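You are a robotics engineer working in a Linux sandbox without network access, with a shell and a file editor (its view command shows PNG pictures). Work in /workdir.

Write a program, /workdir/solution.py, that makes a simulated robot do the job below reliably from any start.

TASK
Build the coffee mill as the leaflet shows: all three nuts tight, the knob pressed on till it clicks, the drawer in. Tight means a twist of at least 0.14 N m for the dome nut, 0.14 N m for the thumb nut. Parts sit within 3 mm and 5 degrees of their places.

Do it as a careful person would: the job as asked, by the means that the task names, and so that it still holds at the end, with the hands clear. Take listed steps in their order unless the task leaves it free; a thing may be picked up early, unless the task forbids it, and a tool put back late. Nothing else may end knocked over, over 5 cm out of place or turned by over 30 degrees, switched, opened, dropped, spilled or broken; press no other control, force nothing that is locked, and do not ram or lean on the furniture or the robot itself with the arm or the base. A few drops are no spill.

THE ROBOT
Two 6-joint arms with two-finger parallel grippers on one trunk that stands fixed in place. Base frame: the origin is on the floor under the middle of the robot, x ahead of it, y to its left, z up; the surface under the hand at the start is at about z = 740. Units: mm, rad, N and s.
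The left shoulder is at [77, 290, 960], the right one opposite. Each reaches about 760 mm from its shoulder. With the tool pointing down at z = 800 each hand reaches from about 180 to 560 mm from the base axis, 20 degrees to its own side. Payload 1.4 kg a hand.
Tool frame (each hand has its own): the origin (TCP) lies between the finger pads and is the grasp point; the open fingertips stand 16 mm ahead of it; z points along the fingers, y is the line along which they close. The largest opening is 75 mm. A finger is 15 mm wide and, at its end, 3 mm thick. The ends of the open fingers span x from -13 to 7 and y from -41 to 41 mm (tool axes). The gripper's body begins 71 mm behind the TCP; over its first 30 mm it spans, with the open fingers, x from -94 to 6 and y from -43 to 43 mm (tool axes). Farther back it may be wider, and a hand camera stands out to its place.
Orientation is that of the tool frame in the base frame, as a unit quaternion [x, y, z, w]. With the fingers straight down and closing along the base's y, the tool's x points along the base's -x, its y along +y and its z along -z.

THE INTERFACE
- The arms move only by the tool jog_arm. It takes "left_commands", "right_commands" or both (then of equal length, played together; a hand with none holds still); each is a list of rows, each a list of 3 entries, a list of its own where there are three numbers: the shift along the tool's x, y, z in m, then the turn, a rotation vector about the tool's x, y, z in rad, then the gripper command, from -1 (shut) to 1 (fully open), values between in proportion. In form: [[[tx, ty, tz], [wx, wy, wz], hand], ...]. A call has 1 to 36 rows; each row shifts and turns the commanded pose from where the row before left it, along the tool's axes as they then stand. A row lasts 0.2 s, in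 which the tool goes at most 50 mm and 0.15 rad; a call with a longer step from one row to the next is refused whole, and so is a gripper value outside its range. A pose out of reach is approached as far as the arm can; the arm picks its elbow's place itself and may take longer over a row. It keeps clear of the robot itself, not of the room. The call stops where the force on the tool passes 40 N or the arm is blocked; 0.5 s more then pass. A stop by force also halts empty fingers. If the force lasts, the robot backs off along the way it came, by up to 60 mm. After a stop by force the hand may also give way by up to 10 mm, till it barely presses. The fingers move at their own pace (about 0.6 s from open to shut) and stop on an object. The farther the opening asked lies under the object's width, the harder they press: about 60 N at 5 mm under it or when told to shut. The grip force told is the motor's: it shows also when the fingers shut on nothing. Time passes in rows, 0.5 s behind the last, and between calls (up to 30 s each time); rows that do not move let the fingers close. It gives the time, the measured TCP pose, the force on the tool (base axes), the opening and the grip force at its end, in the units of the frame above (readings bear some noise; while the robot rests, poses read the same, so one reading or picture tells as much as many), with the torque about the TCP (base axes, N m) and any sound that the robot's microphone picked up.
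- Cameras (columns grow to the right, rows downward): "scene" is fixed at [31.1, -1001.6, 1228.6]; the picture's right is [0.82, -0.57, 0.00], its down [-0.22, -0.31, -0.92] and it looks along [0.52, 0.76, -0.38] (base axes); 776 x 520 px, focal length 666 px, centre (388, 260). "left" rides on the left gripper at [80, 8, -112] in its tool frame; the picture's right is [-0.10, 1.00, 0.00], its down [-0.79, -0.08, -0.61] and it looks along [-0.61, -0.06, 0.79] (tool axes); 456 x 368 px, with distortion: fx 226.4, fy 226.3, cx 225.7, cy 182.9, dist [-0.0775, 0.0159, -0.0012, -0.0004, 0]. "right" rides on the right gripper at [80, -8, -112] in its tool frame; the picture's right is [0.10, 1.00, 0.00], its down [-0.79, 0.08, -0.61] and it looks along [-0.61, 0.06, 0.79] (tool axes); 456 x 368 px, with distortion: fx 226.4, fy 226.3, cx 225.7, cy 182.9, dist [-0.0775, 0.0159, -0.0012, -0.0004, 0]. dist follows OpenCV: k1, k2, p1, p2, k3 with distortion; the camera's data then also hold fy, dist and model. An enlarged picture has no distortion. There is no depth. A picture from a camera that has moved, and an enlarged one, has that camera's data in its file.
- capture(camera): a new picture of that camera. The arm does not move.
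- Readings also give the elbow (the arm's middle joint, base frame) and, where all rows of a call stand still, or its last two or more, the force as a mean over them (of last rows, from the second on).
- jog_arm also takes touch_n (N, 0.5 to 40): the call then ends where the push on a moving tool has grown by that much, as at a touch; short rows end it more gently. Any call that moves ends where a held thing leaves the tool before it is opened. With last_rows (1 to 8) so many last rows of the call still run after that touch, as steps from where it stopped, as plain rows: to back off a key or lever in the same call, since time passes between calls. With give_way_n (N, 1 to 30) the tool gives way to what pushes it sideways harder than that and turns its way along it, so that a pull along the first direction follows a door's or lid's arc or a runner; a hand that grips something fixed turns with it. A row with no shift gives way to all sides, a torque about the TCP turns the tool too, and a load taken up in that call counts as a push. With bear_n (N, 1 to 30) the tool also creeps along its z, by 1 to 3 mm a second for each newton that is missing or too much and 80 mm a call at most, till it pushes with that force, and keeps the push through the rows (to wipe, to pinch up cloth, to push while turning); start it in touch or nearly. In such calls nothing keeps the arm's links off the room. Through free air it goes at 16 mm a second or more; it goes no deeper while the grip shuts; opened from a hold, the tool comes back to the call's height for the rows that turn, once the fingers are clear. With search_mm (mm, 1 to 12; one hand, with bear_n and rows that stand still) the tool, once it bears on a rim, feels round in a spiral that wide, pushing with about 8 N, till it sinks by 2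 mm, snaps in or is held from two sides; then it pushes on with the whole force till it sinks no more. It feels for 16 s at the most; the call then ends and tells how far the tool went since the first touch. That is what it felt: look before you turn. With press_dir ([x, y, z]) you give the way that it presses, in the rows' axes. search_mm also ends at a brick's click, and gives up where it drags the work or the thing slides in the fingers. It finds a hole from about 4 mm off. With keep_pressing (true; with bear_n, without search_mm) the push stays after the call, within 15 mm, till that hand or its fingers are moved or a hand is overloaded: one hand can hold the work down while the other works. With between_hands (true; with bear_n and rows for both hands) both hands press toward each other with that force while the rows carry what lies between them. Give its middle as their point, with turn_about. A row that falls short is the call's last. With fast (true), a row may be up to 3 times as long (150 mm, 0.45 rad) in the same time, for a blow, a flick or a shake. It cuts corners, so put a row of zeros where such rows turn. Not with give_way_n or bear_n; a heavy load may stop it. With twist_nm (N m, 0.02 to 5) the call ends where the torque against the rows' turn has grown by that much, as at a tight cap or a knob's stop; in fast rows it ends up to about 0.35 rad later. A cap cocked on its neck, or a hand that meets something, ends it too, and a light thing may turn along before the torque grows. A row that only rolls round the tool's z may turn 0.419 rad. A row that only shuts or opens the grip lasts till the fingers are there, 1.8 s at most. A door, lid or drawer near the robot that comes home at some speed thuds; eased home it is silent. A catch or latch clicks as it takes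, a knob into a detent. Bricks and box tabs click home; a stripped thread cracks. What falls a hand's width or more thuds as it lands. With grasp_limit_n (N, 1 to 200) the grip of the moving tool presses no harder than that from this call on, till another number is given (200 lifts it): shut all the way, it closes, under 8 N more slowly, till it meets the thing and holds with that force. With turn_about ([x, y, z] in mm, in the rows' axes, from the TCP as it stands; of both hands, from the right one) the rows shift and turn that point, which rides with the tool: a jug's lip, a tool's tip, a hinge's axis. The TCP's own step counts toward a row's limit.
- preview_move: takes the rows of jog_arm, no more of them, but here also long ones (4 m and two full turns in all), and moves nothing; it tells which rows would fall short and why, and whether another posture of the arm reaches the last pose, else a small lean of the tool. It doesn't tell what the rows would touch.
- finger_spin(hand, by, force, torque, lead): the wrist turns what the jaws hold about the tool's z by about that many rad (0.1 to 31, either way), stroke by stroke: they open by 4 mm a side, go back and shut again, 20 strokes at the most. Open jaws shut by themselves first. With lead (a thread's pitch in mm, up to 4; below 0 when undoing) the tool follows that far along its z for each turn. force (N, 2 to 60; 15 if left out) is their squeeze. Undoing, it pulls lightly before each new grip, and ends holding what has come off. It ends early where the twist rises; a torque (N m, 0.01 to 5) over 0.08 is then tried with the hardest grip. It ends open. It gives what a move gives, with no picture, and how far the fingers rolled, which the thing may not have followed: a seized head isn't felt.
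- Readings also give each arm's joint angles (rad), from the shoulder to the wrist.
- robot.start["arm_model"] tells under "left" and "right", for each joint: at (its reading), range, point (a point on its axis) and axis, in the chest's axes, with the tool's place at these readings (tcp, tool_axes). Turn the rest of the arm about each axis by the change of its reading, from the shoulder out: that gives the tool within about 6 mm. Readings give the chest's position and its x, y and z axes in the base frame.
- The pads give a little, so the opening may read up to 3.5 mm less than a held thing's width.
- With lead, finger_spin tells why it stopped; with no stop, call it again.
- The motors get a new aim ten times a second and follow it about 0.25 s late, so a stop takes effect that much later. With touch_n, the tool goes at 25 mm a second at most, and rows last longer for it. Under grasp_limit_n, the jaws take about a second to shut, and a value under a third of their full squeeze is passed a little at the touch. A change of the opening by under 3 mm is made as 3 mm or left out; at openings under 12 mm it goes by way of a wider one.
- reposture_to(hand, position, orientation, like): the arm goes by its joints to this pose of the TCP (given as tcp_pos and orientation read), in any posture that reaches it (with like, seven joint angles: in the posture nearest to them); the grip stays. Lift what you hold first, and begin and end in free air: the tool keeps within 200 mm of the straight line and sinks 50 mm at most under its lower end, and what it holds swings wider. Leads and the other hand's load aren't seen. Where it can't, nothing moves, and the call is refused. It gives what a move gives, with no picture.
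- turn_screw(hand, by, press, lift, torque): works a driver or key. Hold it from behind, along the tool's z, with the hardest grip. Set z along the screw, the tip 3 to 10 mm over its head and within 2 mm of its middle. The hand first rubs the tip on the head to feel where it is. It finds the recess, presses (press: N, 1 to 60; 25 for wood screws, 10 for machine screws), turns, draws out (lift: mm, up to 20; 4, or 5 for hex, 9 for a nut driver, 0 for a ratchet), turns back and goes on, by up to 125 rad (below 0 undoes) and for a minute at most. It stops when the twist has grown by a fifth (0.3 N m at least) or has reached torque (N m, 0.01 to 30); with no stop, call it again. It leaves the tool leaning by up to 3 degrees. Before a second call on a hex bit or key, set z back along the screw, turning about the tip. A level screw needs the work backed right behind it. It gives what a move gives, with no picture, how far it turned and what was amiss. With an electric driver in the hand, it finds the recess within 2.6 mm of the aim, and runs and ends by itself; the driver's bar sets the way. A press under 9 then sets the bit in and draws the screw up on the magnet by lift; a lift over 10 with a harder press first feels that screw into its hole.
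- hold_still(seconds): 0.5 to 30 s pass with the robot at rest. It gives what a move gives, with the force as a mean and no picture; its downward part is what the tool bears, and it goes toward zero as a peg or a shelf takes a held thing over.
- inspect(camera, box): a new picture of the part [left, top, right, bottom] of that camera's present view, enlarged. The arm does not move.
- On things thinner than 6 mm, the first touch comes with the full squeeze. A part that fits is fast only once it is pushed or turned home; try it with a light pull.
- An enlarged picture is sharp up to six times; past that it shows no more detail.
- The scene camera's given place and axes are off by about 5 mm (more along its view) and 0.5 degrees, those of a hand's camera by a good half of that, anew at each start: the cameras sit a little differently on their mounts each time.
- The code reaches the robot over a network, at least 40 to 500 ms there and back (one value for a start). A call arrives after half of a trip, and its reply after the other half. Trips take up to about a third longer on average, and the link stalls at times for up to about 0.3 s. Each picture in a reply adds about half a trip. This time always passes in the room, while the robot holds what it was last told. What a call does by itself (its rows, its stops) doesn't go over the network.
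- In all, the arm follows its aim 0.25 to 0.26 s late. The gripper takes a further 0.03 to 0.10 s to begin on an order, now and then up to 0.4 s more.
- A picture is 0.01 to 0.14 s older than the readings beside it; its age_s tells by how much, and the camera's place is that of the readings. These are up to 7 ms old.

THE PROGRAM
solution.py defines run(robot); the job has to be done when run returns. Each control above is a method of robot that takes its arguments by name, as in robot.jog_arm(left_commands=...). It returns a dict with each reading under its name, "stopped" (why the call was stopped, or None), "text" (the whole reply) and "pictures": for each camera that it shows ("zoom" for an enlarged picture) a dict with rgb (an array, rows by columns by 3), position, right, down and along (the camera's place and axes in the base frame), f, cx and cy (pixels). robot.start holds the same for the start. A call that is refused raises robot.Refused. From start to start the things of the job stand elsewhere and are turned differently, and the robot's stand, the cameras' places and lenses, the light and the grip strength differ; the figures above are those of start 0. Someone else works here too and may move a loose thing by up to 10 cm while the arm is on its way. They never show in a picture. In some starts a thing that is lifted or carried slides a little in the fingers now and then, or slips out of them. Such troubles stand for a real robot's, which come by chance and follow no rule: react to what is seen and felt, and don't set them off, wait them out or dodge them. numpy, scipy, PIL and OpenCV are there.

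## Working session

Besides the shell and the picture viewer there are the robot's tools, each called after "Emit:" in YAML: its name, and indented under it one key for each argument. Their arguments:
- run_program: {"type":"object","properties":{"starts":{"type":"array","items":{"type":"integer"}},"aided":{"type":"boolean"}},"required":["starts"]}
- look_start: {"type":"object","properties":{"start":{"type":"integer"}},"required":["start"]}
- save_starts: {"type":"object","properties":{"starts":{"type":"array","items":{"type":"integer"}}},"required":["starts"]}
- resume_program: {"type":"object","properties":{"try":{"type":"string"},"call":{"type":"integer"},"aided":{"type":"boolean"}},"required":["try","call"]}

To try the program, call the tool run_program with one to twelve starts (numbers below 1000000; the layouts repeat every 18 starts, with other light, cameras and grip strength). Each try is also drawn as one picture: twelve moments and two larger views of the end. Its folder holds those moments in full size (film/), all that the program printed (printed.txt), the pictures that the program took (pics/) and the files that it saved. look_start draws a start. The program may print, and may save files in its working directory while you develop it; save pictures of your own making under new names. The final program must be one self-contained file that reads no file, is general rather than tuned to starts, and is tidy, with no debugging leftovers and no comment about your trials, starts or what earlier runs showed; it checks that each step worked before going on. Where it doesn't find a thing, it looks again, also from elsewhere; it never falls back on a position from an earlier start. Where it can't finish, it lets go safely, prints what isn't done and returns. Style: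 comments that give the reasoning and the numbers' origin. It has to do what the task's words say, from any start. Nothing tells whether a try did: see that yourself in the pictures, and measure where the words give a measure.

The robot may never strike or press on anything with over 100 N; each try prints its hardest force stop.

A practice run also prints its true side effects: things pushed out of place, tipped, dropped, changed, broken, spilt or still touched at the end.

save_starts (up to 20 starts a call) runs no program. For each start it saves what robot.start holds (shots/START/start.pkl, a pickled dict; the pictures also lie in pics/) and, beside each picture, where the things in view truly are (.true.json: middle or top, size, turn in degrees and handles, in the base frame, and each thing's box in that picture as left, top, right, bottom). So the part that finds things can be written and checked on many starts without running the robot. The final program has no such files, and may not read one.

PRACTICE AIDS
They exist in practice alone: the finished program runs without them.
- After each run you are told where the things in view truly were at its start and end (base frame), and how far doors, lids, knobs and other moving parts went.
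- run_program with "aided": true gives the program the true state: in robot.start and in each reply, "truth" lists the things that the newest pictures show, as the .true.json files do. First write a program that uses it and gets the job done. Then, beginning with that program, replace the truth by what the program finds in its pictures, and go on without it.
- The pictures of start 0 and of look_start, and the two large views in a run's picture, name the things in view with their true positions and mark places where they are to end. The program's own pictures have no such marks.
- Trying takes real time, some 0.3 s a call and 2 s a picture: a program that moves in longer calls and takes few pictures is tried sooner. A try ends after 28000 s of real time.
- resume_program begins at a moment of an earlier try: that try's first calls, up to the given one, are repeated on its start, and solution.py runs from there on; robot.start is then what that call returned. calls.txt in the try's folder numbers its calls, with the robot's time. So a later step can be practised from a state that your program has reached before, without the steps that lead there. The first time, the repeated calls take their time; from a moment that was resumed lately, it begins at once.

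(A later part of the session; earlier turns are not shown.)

```bash
cd /workdir; cat src/40_eyes.py src/50_plan.py; cat dev/common.py dev/b.sh dev/e11.py dev/resurvey.py dev/t16.py
```

```text
# ---------------------------------------------------------------------------------------------
# Looking
# ---------------------------------------------------------------------------------------------

class Eyes:
    """Takes pictures and puts them into the table's frame."""

    def __init__(self, robot):
        self.robot = robot
        self.map = TableMap()
        self.scene = View(robot.start["pictures"]["scene"])

    def enlarged(self, camera, wide, points, margin=0.0, most=6.0):
        """An enlarged picture round the points, from a camera that hasn't moved since wide."""
        pixels = wide.project(np.reshape(points, (-1, 3)))
        middle = (pixels.min(0) + pixels.max(0)) / 2
        size = np.ptp(pixels, axis=0) + 2 * margin * wide.scale_at(np.mean(points, 0))
        half = wide.size * np.clip((size / wide.size).max(), 1 / most, 1) / 2
        middle = np.clip(middle, half, wide.size - half)
        box = [int(round(v)) for v in (*(middle - half), *(middle + half))]
        view = View(self.robot.inspect(camera=camera, box=box)["pictures"]["zoom"])
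        view.T = wide.T @ inv(wide.given) @ view.given
        if wide.blind.any():
            grid = np.stack(np.meshgrid(*(np.arange(0, n + 3, 4) for n in view.size)), -1)
            covered = sample(wide.blind.astype(np.float32),
                             wide.project(view.eye + 100 * view.rays(grid)))
            view.blind = cv2.warpAffine(covered, np.array([[4.0, 0, 0], [0, 4.0, 0]]),
                                        tuple(map(int, view.size))) > 0.5
        return view

    def scene_tiles(self):
        """Enlarged pictures of all of the table that the scene camera sees."""
        area = self.map.coarse[12:100:2, 12:-12:2].reshape(-1, 3)
        pixels = self.scene.project(area)
        inside = self.scene.shows(pixels, 0)
        area, pixels = area[inside], pixels[inside]
        cell = np.floor(3 * (pixels - pixels.min(0)) / (np.ptp(pixels, axis=0) + 1)) @ [1, 3]
        return [self.enlarged("scene", self.scene, area[cell == k], 25, 3.5)
                for k in range(9) if np.sum(cell == k) > 20]

    def capture(self, arm):
        view = View(self.robot.capture(camera=arm.side)["pictures"][arm.side])
        self.place(view, arm, arm.T)
        return view

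    @staticmethod
    def place(view, arm, tool):
        view.T = tool @ arm.mount
        covered = gripper(round(arm.width)).draw(np.zeros(view.blind.shape, np.uint8), tool, view)
        view.blind = cv2.dilate(covered, np.ones((3, 3), np.uint8)) > 0

    def look(self, arm):
        """A picture from the hand, which also refreshes the knowledge of the hand's true pose."""
        view = self.capture(arm)
        covariance = self.map.locate(view, 6)
        if covariance is None:
            covariance = self.map.locate(view, 25)
        view.located = covariance is not None
        if view.located:
            if arm.held is None:    # a load bends the arm, and that must not be learnt
                self.teach(arm, view, arm.q, arm.slack, covariance)
            arm.bias = arm.bias + change_between(arm.T, view.T @ inv(arm.mount))
        return view

    @staticmethod
    def teach(arm, view, q, slack, covariance):
        tool = view.T @ inv(arm.mount)
        carry = np.hstack([np.eye(6)[:, :3], lever(np.eye(3), view.eye, tool[:3, 3])])
        arm.drift.learn(q, slack, change_between(arm.chain.forward(q), tool),
                        carry @ covariance @ carry.T)

    def find_mount(self, arm):
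        """Measure where the camera sits on the hand, by where it sees the open fingers."""
        wide = self.capture(arm)
        wide.T, wide.blind[:] = arm.mount, False
        view = self.enlarged(arm.side, wide, [[0, 45, 10], [0, -45, 10]], 10)
        T, borne = fit(fingertips(arm.width), np.eye(4), [view], 3 * np.eye(6)[:, :3], 9)
        if borne > 0.75:
            arm.mount = inv(T) @ arm.mount
        return borne > 0.75

    def calibrate(self, tiles, shots):
        """Find the true poses of the scene camera and of the shots (arm, view, angles, slack).

        Every two pictures must agree on the table's grain. That leaves the shift, turn and scale
        of the whole open, and these follow from the arms' readings."""
        views = [self.scene] + [view for _, view, _, _ in shots]
        mounts = [np.eye(4)] + [arm.mount for arm, *_ in shots]
        guesses = [view.T @ inv(mount) for view, mount in zip(views, mounts)]
        doubts = [np.diag(np.square([6.0] * 3 + [0.009] * 3))]     # of the scene camera, as told
        for arm, group in groupby(shots, lambda shot: shot[0]):
            _, _, qs, slacks = zip(*group)
            doubts.append(arm.drift.covariance(
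                np.array(qs), [arm.drift.features(*state)[1] for state in zip(qs, slacks)]))
        prior = np.linalg.inv(block_diag(*doubts))
        errors = np.zeros((len(views), 6))

        def camera(k, change=0):
            return nudged(guesses[k], errors[k] + change) @ mounts[k]

        for search in (60, 8):
            grains = [self.map.blend(tiles)] + [self.map.grain_of(view)[0] for view in views[1:]]
            pairs = []
            for i, j in combinations(range(len(views)), 2):
                in_j, in_i = self.map.match(grains[j], grains[i], search)
                if len(in_i) >= 8:
                    pairs.append((i, j, views[i].project(in_i), views[j].project(in_j)))
            for tolerance in np.geomspace(search, search / 14, 5):
                H, pull = prior.copy(), prior @ errors.ravel()
                for i, j, in_i, in_j in pairs:
                    miss, J = slopes(lambda d: views[j].project(
                        views[i].on_level(in_i, T=camera(i, d[:6])), camera(j, d[6:])) - in_j,
                        np.tile(POSE_STEPS, 2))
                    index = np.r_[6 * i:6 * i + 6, 6 * j:6 * j + 6]
                    square, side = normal_equations(miss, J, tolerance)
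                    H[np.ix_(index, index)] += square
                    pull[index] += side
                errors -= np.linalg.solve(H, pull).reshape(-1, 6)
            for k, view in enumerate(views):
                view.T = camera(k)
            for tile in tiles:
                tile.T = self.scene.T @ inv(self.scene.given) @ tile.given
        self.map.survey(tiles + views[1:])
        for arm, view, q, slack in shots:
            covariance = self.map.locate(view, 4)
            if covariance is not None:
                self.teach(arm, view, q, slack, covariance)


# ---------------------------------------------------------------------------------------------
# Things, grasps, and room to move
# ---------------------------------------------------------------------------------------------

class Thing:
    seat = None                     # its pose on the box, once it is fitted

    def __init__(self, name, T):
        self.name, self.T = name, T

    @property
    def shape(self):
        return SHAPES[self.name]

    @property
    def middle(self):
        return apply(self.T, self.shape.middle)


LYING = {"spindle": np.radians(95), "knob": np.radians(76)}     # these come to rest on their sides
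ALIKE = {"box": 1, "hopper": 2, "crank": 1, "drawer": 1}        # turns that look the same; else round
WEIGHT = {"box": 7.5, "hopper": 2.5, "ring burr": 1.4, "spindle": 0.9, "lid": 1.0, "drawer": 0.8,
          "crank": 0.6, "setting ring": 0.45, "thumb nut": 0.3, "dome nut": 0.35}   # N, as the arm feels them


@lru_cache(maxsize=None)
def resting(name):
    """A part's pose at rest on the plane z = 0, with its middle over the origin."""
    shape, R = SHAPES[name], rot(EX * LYING.get(name, 0.0))
    lowest = (shape.corners @ R.T)[:, 2].min() if name in LYING else 0.0
    return pose([*-(R @ shape.middle)[:2], -lowest], R)


def turns(count):
    return np.array([pose(R=rot(EZ * 2 * np.pi * k / count)) for k in range(count)])


class Grasp:
    """A hold on a resting part, round the vertical through a point of the part.

    The fingers reach down to the height low, and lean towards the heading (in degrees)."""

    def __init__(self, name, point, low, towards, lean, width, spare=9.0, cost=0.0, fitted=False):
        rest, towards, lean = np.eye(4) if fitted else resting(name), np.radians(towards), np.radians(lean)
        R = hand_axes(towards, lean)
        # This point of the pads has the most pad round it; the finger's corner lies deeper.
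        pad = np.array([2 * np.sin(lean), 0, TIP - 3])
        deeper = (6 - abs(pad[0])) * abs(np.sin(lean)) + 3 * np.cos(lean)
        self.T = inv(rest) @ pose([*apply(rest, point)[:2], low + deeper] - R @ pad, R)
        self.name, self.width, self.cost = name, width, cost
        self.opening = min(round(width + 2 * spare), Arm.OPEN)


def round_grasps(name, low, width, leans=(0, 15, 30, 40, 47), spare=9.0):
    return [Grasp(name, (0, 0, 0), low, 0, lean, width, spare, abs(lean) / 30) for lean in leans]


AXIS = (0, 0, 0)
GRASPS = {
    # One finger in the hole and one outside: the box is too wide for the jaws.
    "box": [Grasp("box", 46.5 * heading(np.radians(side)), TOP - 9, side + way, lean, 53.7,
                  cost=lean / 45)
            for side in (0, 90, 180, 270) for way in (90, -90) for lean in (0, 15, 30, 40, 48)],
    # Slanting towards the lower end, so that the hand slants from above once the part is upright.
    "spindle": [Grasp("spindle", (0, 0, 98), 1.5, towards, lean, 9.8, cost=abs(lean - 42) / 30)
                for towards, leans in ((90, (0, 20, 35, 45)), (-90, (0, 20, 35, 45))) for lean in leans],
    "knob": [Grasp("knob", (0, 0, 28), 7, towards, lean, 30, cost=abs(lean - 42) / 30)
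             for towards, leans in ((-90, (0, 20, 35, 45)), (90, (0, 20, 35, 45))) for lean in leans],
    "ring burr": round_grasps("ring burr", 26.5, 39.2, (-15, 0, 20, 35, 45)),
    "hopper": [Grasp("hopper", AXIS, 49, towards, lean, 20.2, cost=lean / 45)
               for towards in range(0, 180, 30) for lean in (0, 15, 30, 45, 55, 62)],
    "thumb nut": round_grasps("thumb nut", 3, 21.5, spare=7),
    "lid": round_grasps("lid", 5, 31),
    "sleeve": round_grasps("sleeve", 2, 17.8),
    "setting ring": round_grasps("setting ring", 1.5, 34),
    "dome nut": round_grasps("dome nut", 2, 21.5, spare=7),
    "crank": [Grasp("crank", (30, 0, 0), 1.2, towards, lean, 12, cost=lean / 45)
              for towards in (0, 180) for lean in (0, 15, 30, 45)],
    # By one of the walls; the front one is taken beside its knob.
    "drawer": [Grasp("drawer", (x, y, 0), 23, towards + way, lean, width, 7, cost=lean / 45)
               for x, y, towards, width in [(24, -2.2, 0, 11.6), (-24, -2.2, 0, 11.6), (47.6, 45, 90, 4),
                                            (-47.6, 45, 90, 4), (0, DEPTH - 1.8, 0, 4)]
               for way in (0, 180) for lean in (0, 15, 30, 45)],
}


class Bench:
    """What stands on the table, and where the hands can go between it."""

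    ROOMY = 10.0                    # mm; more room than this makes nothing safer

    def __init__(self, arms):
        self.arms = arms
        self.things = []

    def named(self, name):
        return [thing for thing in self.things if thing.name == name]

    def room(self, shape, T, but=()):
        return min([shape.gap(T, thing.shape, thing.T) for thing in self.things if thing not in but]
                   + [TRUNK.gap(np.eye(4), shape, T)])

    def solids(self, but=(), looking=None, whole=True):
        """The things and the hands, but for the one that is looking, as (shape, pose)."""
        return ([(thing.shape, thing.T) for thing in self.things if thing not in but]
                + [(gripper(round(arm.width), whole), arm.T) for arm in self.arms if arm is not looking])

    def headroom(self, arm, tools):
        """The least room round a hand and its load at each pose, also over the table."""
        others = self.solids([arm.held], arm)
        for tool in tools:
            bodies = [(gripper(round(arm.opening), True), tool)]
            if arm.held:
                bodies.append((arm.held.shape, tool @ arm.hold))
            yield min(min(apply(T, shape.knots)[:, 2].min() - TABLE, TRUNK.gap(np.eye(4), shape, T),
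                          *(shape.gap(T, *other) for other in others)) for shape, T in bodies)

    def route(self, arm, goal):
        """Joint stations to the goal. Raising the shoulder lifts the hand over what is in the way."""
        least = min(17 + 2 * arm.load, *self.headroom(arm, map(arm.true_pose, (arm.q, goal)))) - 2
        for lifts in sorted(product((0, 0.15, 0.3, 0.5, 0.75), repeat=2), key=sum):
            stations = [arm.q - np.eye(6)[1] * lifts[0], goal - np.eye(6)[1] * lifts[1], goal]
            tools = map(arm.true_pose, arm.sweep_to(stations, 0.6))
            if all(room >= least for room in self.headroom(arm, tools)):
                return stations
        raise Trouble(f"the {arm.side} hand finds no free way")

    def holds(self, arm, thing, places, grasps, approach):
        """For each grasp that works on the thing at one of the places: its cost and that place.

        The hand has to reach the part there, and also after the shift approach."""
        tools = places[None] @ np.array([grasp.T for grasp in grasps])[:, None]
        before = tools + (pose(approach) - np.eye(4))
        margins = np.minimum(*(arm.chain.margin(arm.chain.solve(T)) for T in (tools, before)))
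        # The readings are off by a few degrees, so the joints need that much to spare.
        costs = np.where(margins > 0.07, 0.1 / np.clip(margins, 0.07, 0.35), np.inf)
        costs += 0.1 * np.abs(np.nan_to_num(arm.chain.solve(tools)[..., 5]))
        found = {}
        for grasp, row, poses in zip(grasps, costs, tools):
            hand = gripper(grasp.opening, True)
            best = (np.inf, None)
            for k in np.argsort(row):
                if row[k] >= best[0]:
                    break
                corners = apply(poses[k], hand.knots)[:, 2] - TABLE
                if corners.min() < -1 or corners[hand.knots[:, 2] < -40].min() < 6:
                    continue
                room = min(self.room(hand, shifted(poses[k], part * approach), [thing])
                           for part in (0, 0.3))
                if room > 1.5 and arm.reaches(poses[k]) and arm.reaches(shifted(poses[k], approach)):
                    cost = row[k] + max(self.ROOMY / room - 1, 0) / 2
                    best = min(best, (cost, places[k]), key=lambda entry: entry[0])
            if best[1] is not None:
                found[grasp] = best
        return found
def seed(job, views):
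    things = truth_things(job.robot.start['truth'])
    for th in things:
        vs = sorted([v for v in views if v.dist is not None and v.shows(v.project(th.middle), 15)], key=lambda v: norm(v.eye - th.middle))[:3]
        starts = [shifted(th.T, (dx, dy, 0)) for dx in (-6, 6) for dy in (-6, 6)]
        if th.name == 'knob': starts = [upright(*th.middle[:2], TABLE, a) @ resting('knob') for a in np.arange(12) * np.pi / 6]
        if th.name == 'box':
            starts = [shifted(T, (0, 0, TABLE - T[2, 3])) for T in starts]
        bl = [(o.shape, o.T) for o in things if o is not th and o.name in ('box', 'drawer', 'hopper')]
        if not vs: dbg('unseen', th.name); continue
        if th.name != 'knob': starts = [upright(*apply(T, th.shape.middle)[:2], TABLE, yaw_of(T)) @ resting(th.name) for T in starts]
        T, sc = max((fit(th.shape, T, vs, STANDING, 8, bl) for T in starts), key=lambda e: e[1]); th.T = T
    b = [t for t in things if t.name == 'box'][0]; c = b.T[:3, 3] + (0, 140, 0)
    vs = sorted([v for v in views if v.dist is not None and v.shows(v.project(c), 15)], key=lambda v: norm(v.eye - c))[:3]
    T, sc = max((fit(SHAPES['stand'], upright(c[0] + dx, c[1] + dy), vs, STANDING, 12, [(b.shape, b.T)]) for dx in range(-100, 101, 20) for dy in range(-60, 41, 20)), key=lambda e: e[1])
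    dbg('stand', show(T), sc); things.append(Thing('stand', T))
    job.bench.things = things
def _note(self, kind, *a):
    t = f'[{self.robot.n} {self.robot.t:.0f}s]'
    if kind == 'refit':
        th, T, borne, views, bl = a; dbg(t, 'refit', th.name, round(borne, 2), diff(th.T, T), 'at', show(T), 'snap', _SN[0] + 1)
        for v in views: snap(v, [(th.shape, T)], th.name, blockers=bl)
    elif kind == 'plan':
        th, np_, nd, direct, way = a
        dbg(t, 'plan', th.name, np_, nd, 'direct' if direct else 'relay', way and (round(way[0], 2), way[1].side, GRASPS[th.name].index(way[2]), show(way[3]), '->', show(way[4])), 'cpu', round(_time.process_time()))
    elif a and isinstance(a[0], Arm): dbg(t, kind, a[0].side, diff(a[1], a[0].T), 'F', a[0].force, 'w', a[0].width, extra(a[0].reply)[:200], *a[2:])
    else: dbg(t, kind, *[show(x) if np.shape(x) == (4, 4) else x for x in a])
Hands.note = _note
def run(robot):
    import traceback
    robot = Recorder(robot); got = resumed(robot)
    try:
        if got: job, label = got
        else:
            job = Job(robot); views = job.survey(); seed(job, views); label = 'surveyed'; checkpoint(job, label)
        names = ['surveyed'] + [n for n, _ in STEPS]
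        for n, f in STEPS[names.index(label):]:
            f(job); checkpoint(job, n)
    except Exception: dbg(traceback.format_exc())
    finally:
        pickle.dump(robot.log, open('log.pkl', 'wb'))
cd /workdir; python dev/build.py dev/rec.py dev/session.py dev/common.py dev/$1.py && python -m pyflakes solution.py 2>/dev/null | head; python -c "import solution"
STEPS = []
# resurvey.py RUNDIR...: replays a run's survey offline, saves v/survey{start}.pkl (job, views, truth)
from off import *
import solution
solution.dbg=lambda *a: None
class Replay:
    def __init__(s, run):
        n=int(run.split('start')[-1]); s.start=pickle.load(open(f'/workdir/shots/{n}/start.pkl','rb'))
        s.calls=pickle.load(open(run+'/log.pkl','rb')); s.k=0; s.Refused=Exception
        s.files=[f for f in sorted(glob.glob(run+'/pics/*.png'),key=lambda f:int(os.path.basename(f).split('_')[0])) if not os.path.basename(f).startswith('000')]
    def __getattr__(s,name):
        def call(**kw):
            n,nm,k,r=s.calls[s.k]; s.k+=1; assert nm==name,(nm,name); r=dict(r)
            if name in('capture','inspect'): r['pictures']={kw['camera'] if name=='capture' else 'zoom':pic(s.files.pop(0))}
            return r
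        return call
for run_ in sys.argv[1:]:
    rp=Replay(run_); job=Job(Recorder(rp)); views=job.survey()
    truth=list(rp.calls[0][3].get('truth') or [])
    for e in rp.calls: truth+=e[3].get('truth') or []
    things=truth_things(truth); n=int(run_.split('start')[-1])
    solution._P(open(f'/workdir/v/survey{n}.pkl','wb')).dump((job,views,things)); print(n,len(views),len(things),flush=True)
from off import *
import time
ims=[]
for n in map(int,sys.argv[1:]):
    job,views,things=survey(n); t=time.time(); F=Finder(job.eyes.map,views,[]); t1=time.time()
    for th in things:
        if th.name in('box','drawer','hopper'): F.explain(th.shape,th.T)
    V=F.votes(6,PAINTS); print(t1-t,time.time()-t1)
    V[5]-=0.8*V[4]
    col=np.array([(255,0,0),(150,70,0),(255,190,120),(255,255,0),(0,80,255),(0,255,0)])
    im=np.clip(np.tensordot(V,col,(0,0)),0,255)*np.where(F.on_table,1,0.4)[...,None]; im=im[20:260,30:470][::-1,::-1].astype(np.uint8)
    ims.append(cv2.resize(im,None,fx=2,fy=2,interpolation=0))
cv2.imwrite('v/a.png',np.vstack([np.hstack(ims[k:k+2]) for k in range(0,len(ims),2)])[...,::-1])
```

```bash
cd /workdir; cat src/60_hands.py src/68_seats.py src/70_job.py
```

```text
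# ---------------------------------------------------------------------------------------------
# Handling things
# ---------------------------------------------------------------------------------------------

PARK = np.array([-1.3, 0.1, 1.6, 1.4, 1.57, 0])     # an arm swung out to its side
SURVEY = np.array([(-0.8, 0.05, 1.7, 1.45, 1.57, 0.2), (-0.6, 0.65, 1.1, 1.25, 1.45, 0.6),
                   (0, 0.75, 0.95, 1.25, 1.7, -0.5), (0.45, 0.7, 1.0, 1.25, 1.57, 0.2),
                   (0.9, 0.25, 1.6, 1.4, 1.4, 0.4), (0.3, 0.0, 1.75, 1.45, 1.7, -0.6),
                   (0.1, 0.4, 1.4, 1.35, 1.57, 1.4)])
STANDING = np.diag([6, 6, 0, 0, 0, 0.08])[:, [0, 1, 5]]     # how a thing on the table may be off


class Hands:
    """Both arms, with the eyes that guide them."""

    HOVER = 40 * EZ                 # over a grasp, where the hand stops to look
    SWEEP = 135.0                   # mm round the TCP that a turning hand needs, and some to spare
    ELBOW_ROOM = 50.0               # mm beside the box, for the hand to take a thing there

    def __init__(self, robot):
        self.robot = robot
        self.site = None                # where the mill is built
        self.left, self.right = self.arms = [Arm(robot, side) for side in ("left", "right")]
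        self.eyes = Eyes(robot)
        self.bench = Bench(self.arms)

    def survey(self):
        """Look over the table from many places; gives the pictures."""
        for arm in self.arms:
            arm.follow(arm.sweep_to([PARK]))
        self.eyes.scene = View(self.robot.capture(camera="scene")["pictures"]["scene"])
        tiles, shots = self.eyes.scene_tiles(), []
        for arm in self.arms:
            found = False
            for q in SURVEY:
                arm.follow(arm.sweep_to([q]))
                found = found or self.eyes.find_mount(arm)
                shots.append((arm, self.eyes.capture(arm), arm.q, arm.slack))
            arm.follow(arm.sweep_to([PARK]))
        for arm, view, q, slack in shots:
            self.eyes.place(view, arm, nudged(arm.chain.forward(q), arm.drift.error(q, slack)))
        self.eyes.calibrate(tiles, shots)
        return tiles + [view for _, view, _, _ in shots]

    # Moving

    def travel(self, arm, q):
        stopped = arm.follow(arm.sweep_to(self.bench.route(arm, q), 0.6 if arm.load > 3 else 1))
        self.carry(arm)
        if stopped:
            raise Trouble(f"the {arm.side} arm was stopped on its way ({stopped})")

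    def go(self, arm, T):
        for other in self.arms:
            if other is not arm and other.held is None:
                self.park(other)
        arm.bias = np.zeros(6)
        self.travel(arm, arm.angles(T))

    def park(self, arm):
        if abs(arm.q[0] - PARK[0]) > 0.1:
            arm.bias = np.zeros(6)
            self.travel(arm, PARK)

    def slide(self, arm, T, speed=60, **options):
        stopped = arm.follow(arm.line_to(T, speed), **options)
        self.carry(arm)
        return stopped

    def rise(self, arm, height):
        """Straight up as far as the arm gets, and on from there with the shoulder alone."""
        start = arm.T
        part = next((part for part in (1, 0.7, 0.4) if arm.reaches(shifted(start, part * height * EZ))), 0)
        if part:
            self.slide(arm, shifted(start, part * height * EZ), free=arm.held is None)
        if part < 1:
            rest = (1 - part) * height / arm.levers(arm.q, (0, 0, 0))[2, 1]
            arm.follow(arm.sweep_to([arm.q + np.eye(6)[1] * rest], 0.4))
            self.carry(arm)

    def carry(self, arm):
        if arm.held:
            arm.held.T = arm.T @ arm.hold

    def grip(self, arm, opening, **options):
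        arm.opening = opening
        arm.play([arm.command] * 3, False, **options)

    # Seeing

    def close_up(self, arm, wide, points):
        return self.eyes.enlarged(arm.side, wide, points, 8)

    def refit(self, thing, views, freedom, reach, part_of=None, starts=None):
        """Correct a thing's pose by the views; gives the share of its outline that they bear out."""
        blockers = [(shape, T) for shape, T in self.bench.solids([thing, part_of], whole=False)
                    if shape.distance(T, thing.middle) < 200]
        T, borne = max((fit(thing.shape, start, views, freedom, reach, blockers)
                        for start in starts or [thing.T]), key=lambda result: result[1])
        self.note("refit", thing, T, borne, views, blockers)
        if borne > 0.3:
            thing.T = T
        return borne

    def note(self, *what):
        pass

    def in_hand(self, arm):
        """How a held thing may be off: the pads centre it, but it may slide and pivot between them."""
        axes = arm.T[:3, :3]
        return np.hstack([np.vstack([axes * [2, 0.4, 2], np.zeros((3, 3))]),
                          lever(axes.T, apply(arm.T, (0, 0, 11)), arm.held.T[:3, 3]) * [0.01, 0.03, 0.01]])

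    def watch(self, arm, point, but):
        """Bring the other hand's camera to where it sees the point across the first one's view."""
        other, = (each for each in self.arms if each is not arm)
        other.opening = Arm.OPEN
        home = np.arctan2(*(other.chain.base - point)[1::-1])
        first = unit((apply(arm.T, arm.mount[:3, 3]) - point)[:2])
        probes = point + block(9, 9, (-6, 10))
        solids, options = self.bench.solids(but, other), []
        for swing, slope, distance in product(np.radians(range(-60, 21, 20)), np.radians([20, 30, 40]),
                                              (270, 330, 390)):
            way = heading(home + swing)
            eye = point + distance * (way * np.cos(slope) + EZ * np.sin(slope))
            # So leaned, the camera looks straight at the point and has much table below it.
            R = hand_axes(home + swing + np.pi, np.radians(53) - slope)
            tool = pose(eye - R @ other.mount[:3, 3], R)
            aside = norm((apply(tool, gripper(Arm.OPEN).knots) - point)[:, :2]).min()
            if other.chain.margin(other.chain.solve(tool)) > 0.15 and aside > self.SWEEP:
                hidden = np.any([shape.hides(T, probes, eye) for shape, T in solids], 0).mean()
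                options.append((2 * hidden + (way[:2] @ first) ** 2 + abs(swing) / 4 + slope / 2
                                + distance / 600, tool))
        for _, tool in sorted(options, key=lambda option: option[0]):
            if min(self.bench.headroom(other, [tool])) > 25:
                other.bias = np.zeros(6)
                self.travel(other, other.angles(tool))
                return other
        return None

    # Picking up and putting down

    def options(self, thing, places, approach, arms, grasps):
        return {(arm, grasp): (cost + grasp.cost / 2, place) for arm in arms
                for grasp, (cost, place) in self.bench.holds(arm, thing, places, grasps, approach).items()}

    @staticmethod
    def best(picks, drops):
        """The cheapest grasp that serves at both ends: cost, arm, grasp, and the two places."""
        return min(((picks[key][0] + drops[key][0], *key, picks[key][1], drops[key][1])
                    for key in picks if key in drops), key=lambda way: way[0], default=None)

    def spots(self, thing):
        """Free places on the table for a thing, the handiest for the left arm first."""
        grid = self.eyes.map.coarse[::4, ::4].reshape(-1, 3)
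        size = norm(apply(resting(thing.name), thing.shape.knots)[:, :2]).max()
        reach = norm((grid - self.left.chain.base)[:, :2])
        cost = np.abs(reach - 380) + 0.15 * norm(grid - thing.middle)
        cost[self.eyes.map.inside(grid) < 0.6 * size + 25] = np.inf
        for other in self.bench.things:
            if other is not thing:
                room = other.shape.distance(other.T, grid + [0, 0, 8]) - size
                cost += np.where(room < 10, np.inf, 2 * np.maximum(45 - room, 0))
        if self.site is not None and thing.name != "box":
            cost[SHAPES["box"].distance(self.site, grid + [0, 0, 8]) < size + self.ELBOW_ROOM] = np.inf
        return grid[[k for k in np.argsort(cost) if cost[k] < np.inf]]

    def relay(self, thing, picks, drops):
        """A way to set a thing down where it can be taken in one of the grasps that drops needs."""
        alike = turns(ALIKE.get(thing.name, 24))
        plain = thing.name not in ALIKE and thing.name not in LYING
        spots = [self.site[:3, 3]] if thing.name == "box" else self.spots(thing)[:120]

        def choice(offers, places):
            found = {}
            for arm in self.arms:
                grasps = sorted((g for a, g in offers if a is arm), key=lambda g: offers[arm, g][0])
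                if grasps:
                    found |= self.options(thing, places, self.HOVER, [arm], grasps[:8])
            return found

        ways = []
        for spot in spots:
            for turn in turns(1 if plain else 12):
                places = pose(spot) @ turn @ resting(thing.name) @ alike
                first = self.best(picks, choice(picks, places))
                second = first and self.best(choice(drops, places), drops)
                if second and self.bench.room(thing.shape, places[0], [thing]) > 8:
                    ways.append((first[0] + second[0], *first[1:]))
            if len(ways) >= (3 if plain else 8):
                break
        return min(ways, key=lambda way: way[0], default=None)

    def fetch(self, thing, goals, approach, arms, grasps=None):
        """Take a thing so that one of the arms can bring it to one of the goals; gives both."""
        grasps = grasps or GRASPS[thing.name]
        for _ in range(6):
            drops = self.options(thing, goals, approach, arms, grasps)
            picks = self.options(thing, thing.T @ turns(ALIKE.get(thing.name, 24)), self.HOVER,
                                 self.arms, GRASPS[thing.name])
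            way = self.best(picks, drops)
            direct = way is not None
            way = way or self.relay(thing, picks, drops)
            self.note("plan", thing, len(picks), len(drops), direct, way)
            if way is None:
                raise Trouble(f"no grasp was found for the {thing.name}")
            _, arm, grasp, thing.T, goal = way
            if self.pick(arm, thing, grasp):
                if direct:
                    return arm, goal
                self.put_down(arm, goal)
        raise Trouble(f"the {thing.name} could not be picked up")

    def move_aside(self, thing):
        picks = self.options(thing, thing.T @ turns(ALIKE.get(thing.name, 24)), self.HOVER,
                             self.arms, GRASPS[thing.name])
        way = self.relay(thing, picks, {(self.left, g): (g.cost, None) for g in GRASPS[thing.name]})
        self.note("plan", thing, len(picks), 0, False, way)
        if way is not None:
            _, arm, grasp, thing.T, goal = way
            if self.pick(arm, thing, grasp):
                self.put_down(arm, goal)

    def take(self, arm, thing, grasp, hover=HOVER, freedom=STANDING):
        """Close the fingers on a thing; gives whether they hold it as meant."""
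        arm.opening, arm.grasp = grasp.opening, grasp
        self.go(arm, shifted(thing.T @ grasp.T, hover))
        view = self.close_up(arm, self.eyes.look(arm), apply(thing.T, thing.shape.knots))
        if self.refit(thing, [view], freedom, 5) < 0.3:
            raise Trouble(f"the {thing.name} is not where it was")
        tool = thing.T @ grasp.T
        self.slide(arm, shifted(tool, 14 * EZ))
        arm.settle(shifted(tool, 14 * EZ), 3)
        self.slide(arm, tool, 25)
        arm.settle(tool, 1.3, (0, 0, TIP))
        self.grip(arm, 0)
        self.note("shut", arm, tool)
        if abs(arm.width + 1.8 - grasp.width) > 3:
            self.grip(arm, grasp.opening)
            self.rise(arm, self.HOVER[2])
            return False
        # The fingers have pushed it to their middle.
        across = arm.T[:3, 1]
        thing.T = shifted(thing.T, across * (across @ (arm.T - tool)[:3, 3]))
        arm.held, arm.hold = thing, inv(arm.T) @ thing.T
        arm.load_point = apply(arm.hold, thing.shape.middle)
        return True

    def pick(self, arm, thing, grasp):
        if not self.take(arm, thing, grasp):
            return False
        above = shifted(arm.T, self.HOVER)
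        arm.bear(WEIGHT.get(thing.name, 0.1))
        self.note("borne", arm, above)
        self.slide(arm, above, free=False)
        self.note("lifted", arm, above)
        arm.settle(above, 7, turn=0.06, tries=3)
        return True

    def check_hold(self, arm, views):
        self.carry(arm)
        borne = self.refit(arm.held, views, self.in_hand(arm), 3)
        arm.hold = inv(arm.T) @ arm.held.T
        return borne

    def put_down(self, arm, goal):
        thing = arm.held
        self.go(arm, shifted(goal @ inv(arm.hold), self.HOVER))
        self.eyes.look(arm)
        tool = goal @ inv(arm.hold)
        self.slide(arm, shifted(tool, 8 * EZ), free=False)
        arm.settle(shifted(tool, 8 * EZ), 3)
        self.slide(arm, shifted(tool, -1 * EZ), 20, free=False)
        self.note("down", arm, tool)
        self.release(arm)
        thing.T = shifted(goal, (thing.T - goal)[:3, 3] * [1, 1, 0])
        self.rise(arm, self.HOVER[2])
        wide = self.eyes.look(arm)
        self.refit(thing, [wide], STANDING, 6)

    def release(self, arm):
        arm.bear(0)
        self.carry(arm)
        self.grip(arm, arm.grasp.opening)
        arm.held = None


# ---------------------------------------------------------------------------------------------
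# The finished mill: heights over the table
# ---------------------------------------------------------------------------------------------

SEATS = {"spindle": 50.5, "ring burr": 67.2, "hopper": TOP, "thumb nut": 96.0, "lid": 133.2,
         "sleeve": 151.2, "setting ring": 163.3, "crank": 171.3, "dome nut": 179.3, "knob": 179.3}
SPINDLE_TOP = 185.0
STUD_TOP = 104.0
SHOULDERS = 16.0                    # under its tip the spindle steps out twice within so many mm
BOSS = 32.5                         # where the hopper's bore begins, over its foot
LID_BORE = 2.5                      # and the lid's


def seats_of(name, count=24, yaw=0.0):
    return pose(SEATS[name] * EZ, rot(EZ * yaw)) @ turns(count)


PITCH = 1.0                         # mm a turn, of all three threads
LOOSE = 36                          # an opening that clears a nut by 7 mm a side
TIGHT = 0.36                        # N m: twice what is asked, as the reading is good to 0.05 or so
PIN_LENGTH = 16.0

STEADY = [Grasp("crank", (*PIN, 0), 11, 180 + aside, lean, 5.8, 13, abs(aside - 15) / 90 + (75 - lean) / 12, True)
          for aside in range(-45, 76, 15) for lean in (55, 65, 70, 75)]
# At this lean the wrist stands straight over the fingertips, so pressing doesn't bend it.
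PRESS = Grasp("knob", AXIS, 22, 0, 10, 30, fitted=True)


# ---------------------------------------------------------------------------------------------
# The job
# ---------------------------------------------------------------------------------------------

class Job(Hands):
    """The leaflet's steps. The left hand builds; the right one passes things, watches and holds."""

    def part(self, name):
        return min(self.bench.named(name), key=lambda thing: thing.seat is not None)

    def in_the_way(self, site):
        box = SHAPES["box"]
        return [thing for thing in self.bench.things if thing.name != "box"
                and box.gap(site, thing.shape, thing.T) < (5 if thing.name == "stand" else 0.7 * self.ELBOW_ROOM)]

    def choose_site(self):
        """Near enough to spin the nuts from straight above, with both studs equally far away."""
        options, base = [], self.left.chain.base
        for reach, bearing in product(range(330, 411, 10), np.radians(range(-50, 11, 3))):
            site = upright(*(base + reach * heading(bearing))[:2], TABLE, bearing - 3 * np.pi / 4)
            if self.eyes.map.inside(apply(site, block(75, 75, [0]))).min() < 8:
                continue
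            things = self.in_the_way(site)
            if not any(thing.name == "stand" for thing in things):
                options.append((len(things) + max(reach - 380, 0) / 12 + abs(reach - 365) / 100
                                + max(site[1, 3] - 130, 0) / 50, site))
        if not options:
            raise Trouble("there is no room for the mill within reach")
        return min(options, key=lambda option: option[0])[1]

    def set_box(self):
        box = self.part("box")
        self.site = self.choose_site()
        self.note("site", self.site, [thing.name for thing in self.in_the_way(self.site)])
        for _ in range(3):
            for thing in self.in_the_way(self.site):
                self.move_aside(thing)
        if self.in_the_way(self.site):
            raise Trouble("no room could be made for the mill")
        self.put_down(*self.fetch(box, self.site[None], self.HOVER, self.arms))
        self.site = box.T
```

```bash
cd /workdir; cat src/30_arm.py
```

```text
# ---------------------------------------------------------------------------------------------
# The arms
# ---------------------------------------------------------------------------------------------

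class Chain:
    """An arm's kinematics as the robot tells them: a turning base, three joints that bend in one
    plane, a wrist that swings sideways, and the roll."""

    JOINTS = [0, 1, 3, 4, 5, 6]     # the third of the seven listed joints is locked

    def __init__(self, start, side):
        model = start["arm_model"][side]
        chest = np.array(start["chest position"])
        self.zero = np.array(model["at"])[self.JOINTS]
        self.low, self.high = np.array(model["range"])[self.JOINTS].T
        self.pivots = np.array(model["point"])[self.JOINTS] + chest
        self.axes = unit(np.array(model["axis"])[self.JOINTS])
        self.tool = pose(model["tcp"] + chest,
                         Rotation.from_matrix(np.transpose(model["tool_axes"])).as_matrix())
        self.twists = np.zeros((6, 4, 4))
        self.twists[:, :3, :3] = np.cross(np.eye(3), self.axes[:, None])
        self.twists[:, :3, 3] = np.cross(self.pivots, self.axes)
        self.base = self.pivots[0]
        self.sense = np.sign(self.axes[0, 2])       # which way the base joint counts
        along = np.linalg.lstsq(np.c_[self.axes[5], -self.axes[4]],
                                self.pivots[4] - self.pivots[5], rcond=None)[0][0]
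        self.wrist = apply(inv(self.tool), self.pivots[5] + along * self.axes[5])  # last two meet
        self.shoulder = np.array([norm((self.pivots[1] - self.base)[:2]), self.pivots[1, 2]])
        self.lengths = norm(np.diff([*self.pivots[1:4], apply(self.tool, self.wrist)], axis=0))
        self.origin = np.zeros(6)
        self.origin = self.zero - self.solve(self.tool)

    def links(self, q):
        """How the base and each link have moved (7 poses), for one set of angles or an array."""
        angles = (q - self.zero)[..., None, None]
        steps = (np.eye(4) + np.sin(angles) * self.twists
                 + (1 - np.cos(angles)) * (self.twists @ self.twists))
        links = [np.broadcast_to(np.eye(4), steps[..., 0, :, :].shape)]
        for j in range(6):
            links.append(links[-1] @ steps[..., j, :, :])
        return np.stack(links, -3)

    def frames(self, q):
        """The tool's pose, and each joint's axis and pivot."""
        links = self.links(q)
        R, t = links[..., :6, :3, :3], links[..., :6, :3, 3]
        return (links[..., 6, :, :] @ self.tool, np.einsum("...ij,...j->...i", R, self.axes),
                np.einsum("...ij,...j->...i", R, self.pivots) + t)

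    def forward(self, q):
        return self.links(q)[..., 6, :, :] @ self.tool

    def jacobian(self, q):
        T, axes, pivots = self.frames(q)
        return lever(axes, pivots, T[:3, 3])

    def solve(self, T):
        """Joint angles, elbow up, for a pose or an array of poses; NaN where out of reach."""
        wrist = T[..., :3, :3] @ self.wrist + T[..., :3, 3]
        flat = wrist[..., :2] - self.base[:2]
        yaw = np.arctan2(flat[..., 1], flat[..., 0])
        out = np.stack([np.cos(yaw), np.sin(yaw), 0 * yaw], -1)
        left = np.cross(EZ, out)
        x, z = T[..., :3, 0], T[..., :3, 2]
        lean = np.arctan2(np.sum(z * out, -1), -z[..., 2])
        swing = np.arcsin(np.clip(np.sum(z * left, -1), -1, 1))
        back = -out * np.cos(lean)[..., None] - EZ * np.sin(lean)[..., None]
        roll = np.arctan2(np.sum(np.cross(back, x) * z, -1), np.sum(back * x, -1))
        upper, fore, last = self.lengths
        r = norm(flat) - self.shoulder[0] - last * np.sin(lean)
        h = wrist[..., 2] - self.shoulder[1] + last * np.cos(lean)
        span = np.hypot(r, h)
        with np.errstate(invalid="ignore"):
            bend = np.arccos((span ** 2 - upper ** 2 - fore ** 2) / (2 * upper * fore))
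        stoop = np.arctan2(r, h) - np.arctan2(fore * np.sin(bend), upper + fore * np.cos(bend))
        return self.origin + np.stack([self.sense * yaw, stoop, bend, np.pi - lean - stoop - bend,
                                       -self.sense * swing, self.sense * roll], -1)

    def margin(self, q):
        """How far the joints are from their stops. With the elbow within 0.38 rad of straight, the
        hand wanders by centimetres from its readings, so that counts as a stop."""
        room = np.minimum(q - self.low, self.high - q)
        room[..., 2] = np.minimum(room[..., 2], q[..., 2] - self.origin[2] - 0.38)
        room[..., 1] = np.minimum(room[..., 1], q[..., 1] + 0.65)      # or the hand meets the shoulder
        return np.nan_to_num(room.min(-1), nan=-1.0)


class Drift:
    """Learns how the hand's true pose differs from its readings: a Gaussian process over joint
    offsets, sag, backlash and a crooked base, with a smooth rest. The sizes of these terms were
    measured with the hand cameras."""

    OFFSETS = np.array([0.003, 0.01, 0.003, 0.04, 0.03, 0.04])      # rad
    SAG = np.array([0, 0.0016, 0, 0.025, 0.026, 0])                 # rad per N m of a 1 kg hand
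    BACKLASH = np.array([0.0023, 0.0008, 0, 0.0002, 0.0003, 0.0012])
    REST = np.diag(np.square([0.35] * 3 + [0.001] * 3))
    NOISE = np.diag(np.square([0.2] * 3 + [0.0007] * 3))

    def __init__(self, chain):
        self.chain = chain
        self.samples = []
        self.weights = None

    def features(self, q, slack):
        """The usual error of the tool's pose, and its change for one sigma of each unknown."""
        T, axes, pivots = self.chain.frames(q)
        tcp = T[:3, 3]
        J = lever(axes, pivots, tcp)
        torques = np.sum(axes * np.cross(apply(T, (-40, 0, -120)) - pivots, -9.81e-3 * EZ), -1)
        usual = torques * self.SAG - slack * self.BACKLASH
        return J @ usual, np.hstack([
            J * self.OFFSETS, J * torques * self.SAG / 3, J * slack * (self.BACKLASH / 4 + 0.0003),
            np.eye(6)[:, :3] * [10, 2.5, 2.5], lever(np.eye(3), pivots[0], tcp) * [0.004, 0.017, 0.008],
            lever(T[:3, :3].T, tcp, tcp) * 0.004, np.vstack([T[:3, :3], np.zeros((3, 3))]) * 0.4])

    def nearness(self, a, b):
        return np.exp(-np.sum((a[:, None] - b[None]) ** 2, -1) / (2 * 0.35 ** 2))

    def covariance(self, qs, features):
        stacked = np.vstack(features)
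        return (stacked @ stacked.T + np.kron(self.nearness(qs, qs), self.REST)
                + np.kron(np.eye(len(qs)), self.NOISE))

    def learn(self, q, slack, error, covariance):
        usual, features = self.features(q, slack)
        self.samples.append((q, features, error - usual, covariance))
        if len(self.samples) > 50:          # keep the wide-ranging first ones and the latest
            del self.samples[12]
        qs, features, errors, covariances = zip(*self.samples)
        self.qs = np.array(qs)
        gains = np.linalg.solve(self.covariance(self.qs, features) + block_diag(*covariances),
                                np.concatenate(errors))
        self.weights = np.vstack(features).T @ gains
        self.rests = gains.reshape(-1, 6) @ self.REST

    def error(self, q, slack):
        usual, features = self.features(q, slack)
        if self.weights is None:
            return usual
        return usual + features @ self.weights + self.nearness(q[None], self.qs)[0] @ self.rests


class Arm:
    """One arm, moved to true poses in spite of its soft joints.

    Each joint sticks until its command is a friction band ahead of it. So commands are led by that
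    band in the direction each joint has to go. The robot takes only relative rows, so the command
    it holds is tracked here, and corrected, like the band, by how far the joints really went.
    The joints' figures were measured by moving them to and fro, with and without a load."""

    BAND = np.array([0.006, 0.021, 0.017, 0.014, 0.015, 0.017])     # rad, typical lag of each joint
    SCATTER = np.array([0.003, 0.006, 0.006, 0.004, 0.003, 0.004])  # rad, from stick and slip
    STIFFNESS = np.array([80, 80, 70, 10, 10, 10]) * 1000.0         # N mm per rad
    PULSE = np.array([1.0, 1.0, 1.0, 1.7, 1.7, 1.7])    # extra height of a pulse for each rad to go
    OPEN = 75.0
    load_point = np.zeros(3)        # where the load acts, in the tool's frame

    def __init__(self, robot, side):
        self.robot, self.side = robot, side
        self.chain = Chain(robot.start, side)
        self.drift = Drift(self.chain)
        self.slack = np.zeros(6)        # the side each joint's backlash is on, -1 to 1
        self.opening = self.OPEN        # as commanded, in mm
        self.read(robot.start)
        self.command = self.q.copy()
        self.lift = np.zeros(6)         # what is added to the command to bear the load
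        self.band = self.BAND.copy()
        self.breakaway = 1.2 * np.c_[self.BAND, self.BAND]          # backwards, forwards
        self.doubt = np.array([np.diag([b / 2, b / 6]) ** 2 for b in self.BAND])    # command, band
        self.mount = inv(self.told) @ View(robot.start["pictures"][side]).given     # of the camera
        self.bias = np.zeros(6)         # what the last picture adds to the drift, here and now
        self.held = None                # the thing in the fingers
        self.hold = None                # its pose in the tool's frame
        self.load = 0.0                 # N that the arm bears, or below 0 presses down with

    def read(self, reply):
        def value(name):
            return reply[f"{self.side}_{name}"]

        self.reply = reply
        self.q = np.array(value("joint angles"))[Chain.JOINTS]
        told = pose(value("tcp_pos"), Rotation.from_quat(value("orientation")).as_matrix())
        # Angles and pose are both rounded, so each counts by the size of its steps.
        scale = 1 / np.array([0.15] * 3 + [0.002] * 3)
        self.q += np.linalg.lstsq(
            np.vstack([self.chain.jacobian(self.q) * scale[:, None], np.eye(6) / 0.002]),
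            np.r_[change_between(self.chain.forward(self.q), told) * scale, np.zeros(6)], None)[0]
        self.told = self.chain.forward(self.q)
        self.width = value("grip_width")
        self.force, self.torque = np.array(value("wrist_force")), np.array(value("wrist_torque"))

    @property
    def T(self):
        """The tool's true pose."""
        return self.true_pose(self.q)

    def true_pose(self, q):
        return nudged(self.chain.forward(q), self.drift.error(q, self.slack) + self.bias)

    def angles(self, T, margin=0.02):
        """The joint readings at which the tool truly stands at T."""
        q = self.chain.solve(T)
        if np.isnan(q).any():
            q = self.chain.solve(shifted(T, 15 * unit(self.chain.pivots[1] - T[:3, 3])))
        for _ in range(3):
            if np.isnan(q).any():
                break
            q = q + np.linalg.solve(self.chain.jacobian(q), change_between(self.true_pose(q), T))
        if self.chain.margin(q) < margin:
            raise Trouble(f"a pose is out of the {self.side} arm's reach")
        return q

    def reaches(self, T):
        """Whether the tool truly gets to T, with something to spare for a correction."""
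        try:
            self.angles(T, 0.06)
        except Trouble:
            return False
        return True

    def levers(self, q, point):
        """How a point of the tool, given in its frame, moves with each joint (3 x 6)."""
        T, axes, pivots = self.chain.frames(q)
        return lever(axes, pivots, apply(T, point))[:3]

    def lift_at(self, q):
        return self.load * self.levers(q, self.load_point)[2] / self.STIFFNESS

    def lost_track(self):
        """After a stop the command is only known to be nearby."""
        self.command, self.lift = self.q.copy(), np.zeros(6)
        self.doubt[:, 0, 0] = (1.5 * self.BAND) ** 2
        self.doubt[:, 0, 1] = self.doubt[:, 1, 0] = 0

    def rows(self, commands, pace):
        """Rows through the joint commands, split where a step would be over the limits."""
        q = self.command + self.lift
        rows, at = [], self.chain.forward(q)
        grip = float(np.clip(2 * self.opening / self.OPEN - 1, -1, 1))
        for goal in commands:
            whole = inv(at) @ self.chain.forward(goal)
            count = int(max(norm(whole[:3, 3]) / 45, norm(rotvec(whole[:3, :3])) / 0.135) / pace) + 1
            for part in np.linspace(q, goal, count + 1)[1:]:
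                to = self.chain.forward(part)
                step = inv(at) @ to
                rows.append([(step[:3, 3] / 1000).tolist(), rotvec(step[:3, :3]).tolist(), grip])
                at = to
            q = goal
        return rows

    def play(self, commands, free=True, **options):
        """Command the joints through a list of angles; gives why the robot stopped, or None.

        With free, the arm touches nothing, so its lag tells of the command and the band."""
        lifts = np.array([self.lift_at(q) for q in commands])
        commands = np.clip(commands + lifts, self.chain.low + 0.002, self.chain.high - 0.002) - lifts
        rows, start = self.rows(commands + lifts, 3 if options.get("fast") else 1), self.q
        for first in range(0, len(rows), 36):
            self.read(self.robot.jog_arm(**{f"{self.side}_commands": rows[first:first + 36]},
                                         **options))
            if self.reply["stopped"]:
                break
        expected, way = start, np.zeros(6)
        for command in commands:
            step = np.clip(expected, command - self.band, command + self.band) - expected
            expected, way = expected + step, np.where(step != 0, np.sign(step), way)
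        moved = self.q - start
        far = np.abs(commands - start).max(0) > 2.5 * self.band + 0.01
        self.slack = np.where(far, way, np.clip(self.slack + moved / 0.0015, -1, 1))
        self.lift = lifts[-1]
        if self.reply["stopped"] or "out of reach" in self.reply["text"]:
            self.lost_track()
            return self.reply["stopped"] or "out of reach"
        self.doubt[:, 0, 0] += (0.002 * np.abs(commands[-1] - self.command).max()) ** 2 + 0.0004 ** 2
        self.command = commands[-1].copy()
        if free:
            self.learn_lag(commands, expected, way, moved)
        return None

    def learn_lag(self, commands, expected, way, moved):
        """A Kalman filter for each joint on its command and its band."""
        for j in range(6):
            sign = way[j] or (np.sign(moved[j]) if abs(moved[j]) > 0.003 else 0)
            if not sign:
                continue
            if not way[j]:          # it slipped although its command seemed inside the band
                expected[j] = sign * ((sign * commands[:, j]).max() - self.band[j])
            h, P = np.array([1.0, -sign]), self.doubt[j]
            gain = P @ h / (h @ P @ h + self.SCATTER[j] ** 2)
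            correction = gain * (self.q[j] - expected[j])
            self.command[j] += correction[0]
            self.band[j] = np.clip(self.band[j] + correction[1], *self.BAND[j] * np.array([0.5, 1.6]))
            self.doubt[j] = P - np.outer(gain, h @ P) + np.diag([0, (self.BAND[j] / 80) ** 2])

    def bear(self, load):
        """Take up a weight, or below 0 press down, by degrees: at once it would count as blocked."""
        for self.load in np.linspace(self.load, load, int(abs(load - self.load) / 3) + 2)[1:]:
            stopped = self.play([self.command], False)
        return stopped

    def push(self, force):
        """Press down with a force and let up again, all in one call; gives whether it clicked."""
        extra = -force * self.levers(self.q, self.load_point)[2] / self.STIFFNESS
        self.play([self.command + part * extra for part in
                   (0.2, 0.4, 0.6, 0.75, 0.9, 1, 1, 1, 1, 0.75, 0.5, 0.25, 0)], False)
        return any(sound in self.reply["text"] for sound in ("click", "snap"))

    def led(self, path):
        """The commands that drag the joints along a path."""
        path = np.array(path)
        ahead = path[np.minimum(np.arange(len(path)) + 1, len(path) - 1)]
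        behind = np.vstack([self.q, self.q, path])[:len(path)]
        return path + self.band * np.clip((ahead - behind) / 0.002, -1, 1)

    def follow(self, path, **options):
        """Go along a path of joint angles, one a row, then ease the joints so they don't creep."""
        commands = self.led(path)
        rest = path[-1] + 0.2 * (commands[-1] - path[-1])
        return self.play([*commands, commands[-1], commands[-1], rest], **options)

    def line_to(self, T, speed):
        """Joint angles along a straight line to T, at a speed in mm/s."""
        start = self.T
        change = change_between(start, T)
        count = int(max(norm(change[:3]), 200 * norm(change[3:])) / (0.2 * speed)) + 1
        return [self.angles(nudged(start, change * (i + 1) / count), 0.0) for i in range(count)]

    def arc_to(self, start, centre, angle, step, lead=0.0):
        """Joint angles for turning from the pose start about a vertical axis, as on a thread."""
        parts = gently(int(abs(angle) / step) + 3)
        return [self.angles(pose(centre + EZ * lead * angle * part / (2 * np.pi), rot(EZ * angle * part))
                            @ shifted(start, -centre), 0.0) for part in parts]

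    def sweep_to(self, stations, pace=1.0):
        """Joint angles through the stations, gently started and ended."""
        stations = np.array([self.q, *stations])
        fine = np.vstack([self.q] + [np.linspace(a, b, 9)[1:]
                                     for a, b in zip(stations, stations[1:])])
        poses = self.chain.forward(fine)
        changes = np.array([change_between(a, b) for a, b in zip(poses, poses[1:])])
        # In rows, at a little under the 50 mm and 0.15 rad that a row may take.
        cost = np.r_[0, np.cumsum(np.maximum(norm(changes[:, :3]) / 42,
                                             norm(changes[:, 3:]) / 0.125) + 1e-6)] / pace
        at = gently(int(cost[-1]) + 3) * cost[-1]
        return np.transpose([np.interp(at, cost, column) for column in fine.T])

    def nudge(self, steps):
        """Move joints by a few mrad. Pulled steadily, a joint breaks loose with a jump of about
        10 mrad; a short pulse past its breakaway lag moves it less."""
        way = np.sign(steps) * (np.abs(steps) > 0.0008)
        index, start = (np.arange(6), (way > 0).astype(int)), self.q
        peak = start + way * (self.breakaway[index] + self.PULSE * np.abs(steps))
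        self.play([np.where(way, peak, self.command), np.where(way, start + steps, self.command)], False)
        short = way * (steps - (self.q - start))
        stuck = short > 0.7 * np.abs(steps)
        self.breakaway[index] += np.where(stuck, 0.003, np.clip(0.6 * self.PULSE * short, -0.005, 0.003))
        self.breakaway = np.clip(self.breakaway, 0.3 * self.BAND[:, None], 2.5 * self.BAND[:, None])

    def steps_to(self, point, target):
        """The steps of shoulder and wrist that take a point of the tool to a target nearby."""
        steps, joints = np.zeros(6), [1, 3, 4]
        steps[joints] = np.linalg.solve(self.levers(self.q, point)[:, joints],
                                        target - apply(self.T, point))
        return steps

    def inch(self, T, point, turn):
        """One nudge towards T: with all joints if the tool is askew by about turn, else with three."""
        askew = norm(change_between(self.T, T)[3:]) > 0.85 * turn
        self.nudge(self.angles(T) - self.q if askew else self.steps_to(point, apply(T, point)))

    def settle(self, T, within=1.2, point=(0, 0, 0), turn=0.018, tries=8):
        """Bring the tool to T, until the given point of it is within so many mm."""
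        for _ in range(tries):
            miss = norm(apply(T, point) - apply(self.T, point))
            if miss < within and norm(change_between(self.T, T)[3:]) < turn:
                return True
            if miss > 6:
                self.follow([self.angles(T)])
            else:
                self.inch(T, point, turn)
        return False

    def creep(self, T, point, turn=0.025, way=-EZ):
        """Bring the tool to T in small steps that keep the given point of it in line with the way."""
        least, stuck = np.inf, 0
        for _ in range(40):
            miss = apply(T, point) - apply(self.T, point)
            left = miss @ way
            if left < 0.5:
                return True
            if left < least - 0.3:
                least, stuck, breakaway = left, 0, self.breakaway.copy()
            if stuck == 5:
                break
            step = np.interp(norm(miss - left * way), [0.4, 1.2], [2.0, 0.7]) + 0.4 * stuck
            self.inch(shifted(T, -max(left - step, 0) * way), point, turn)
            stuck += 1
        self.breakaway = breakaway          # it wasn't friction that held the joints
        return False
```

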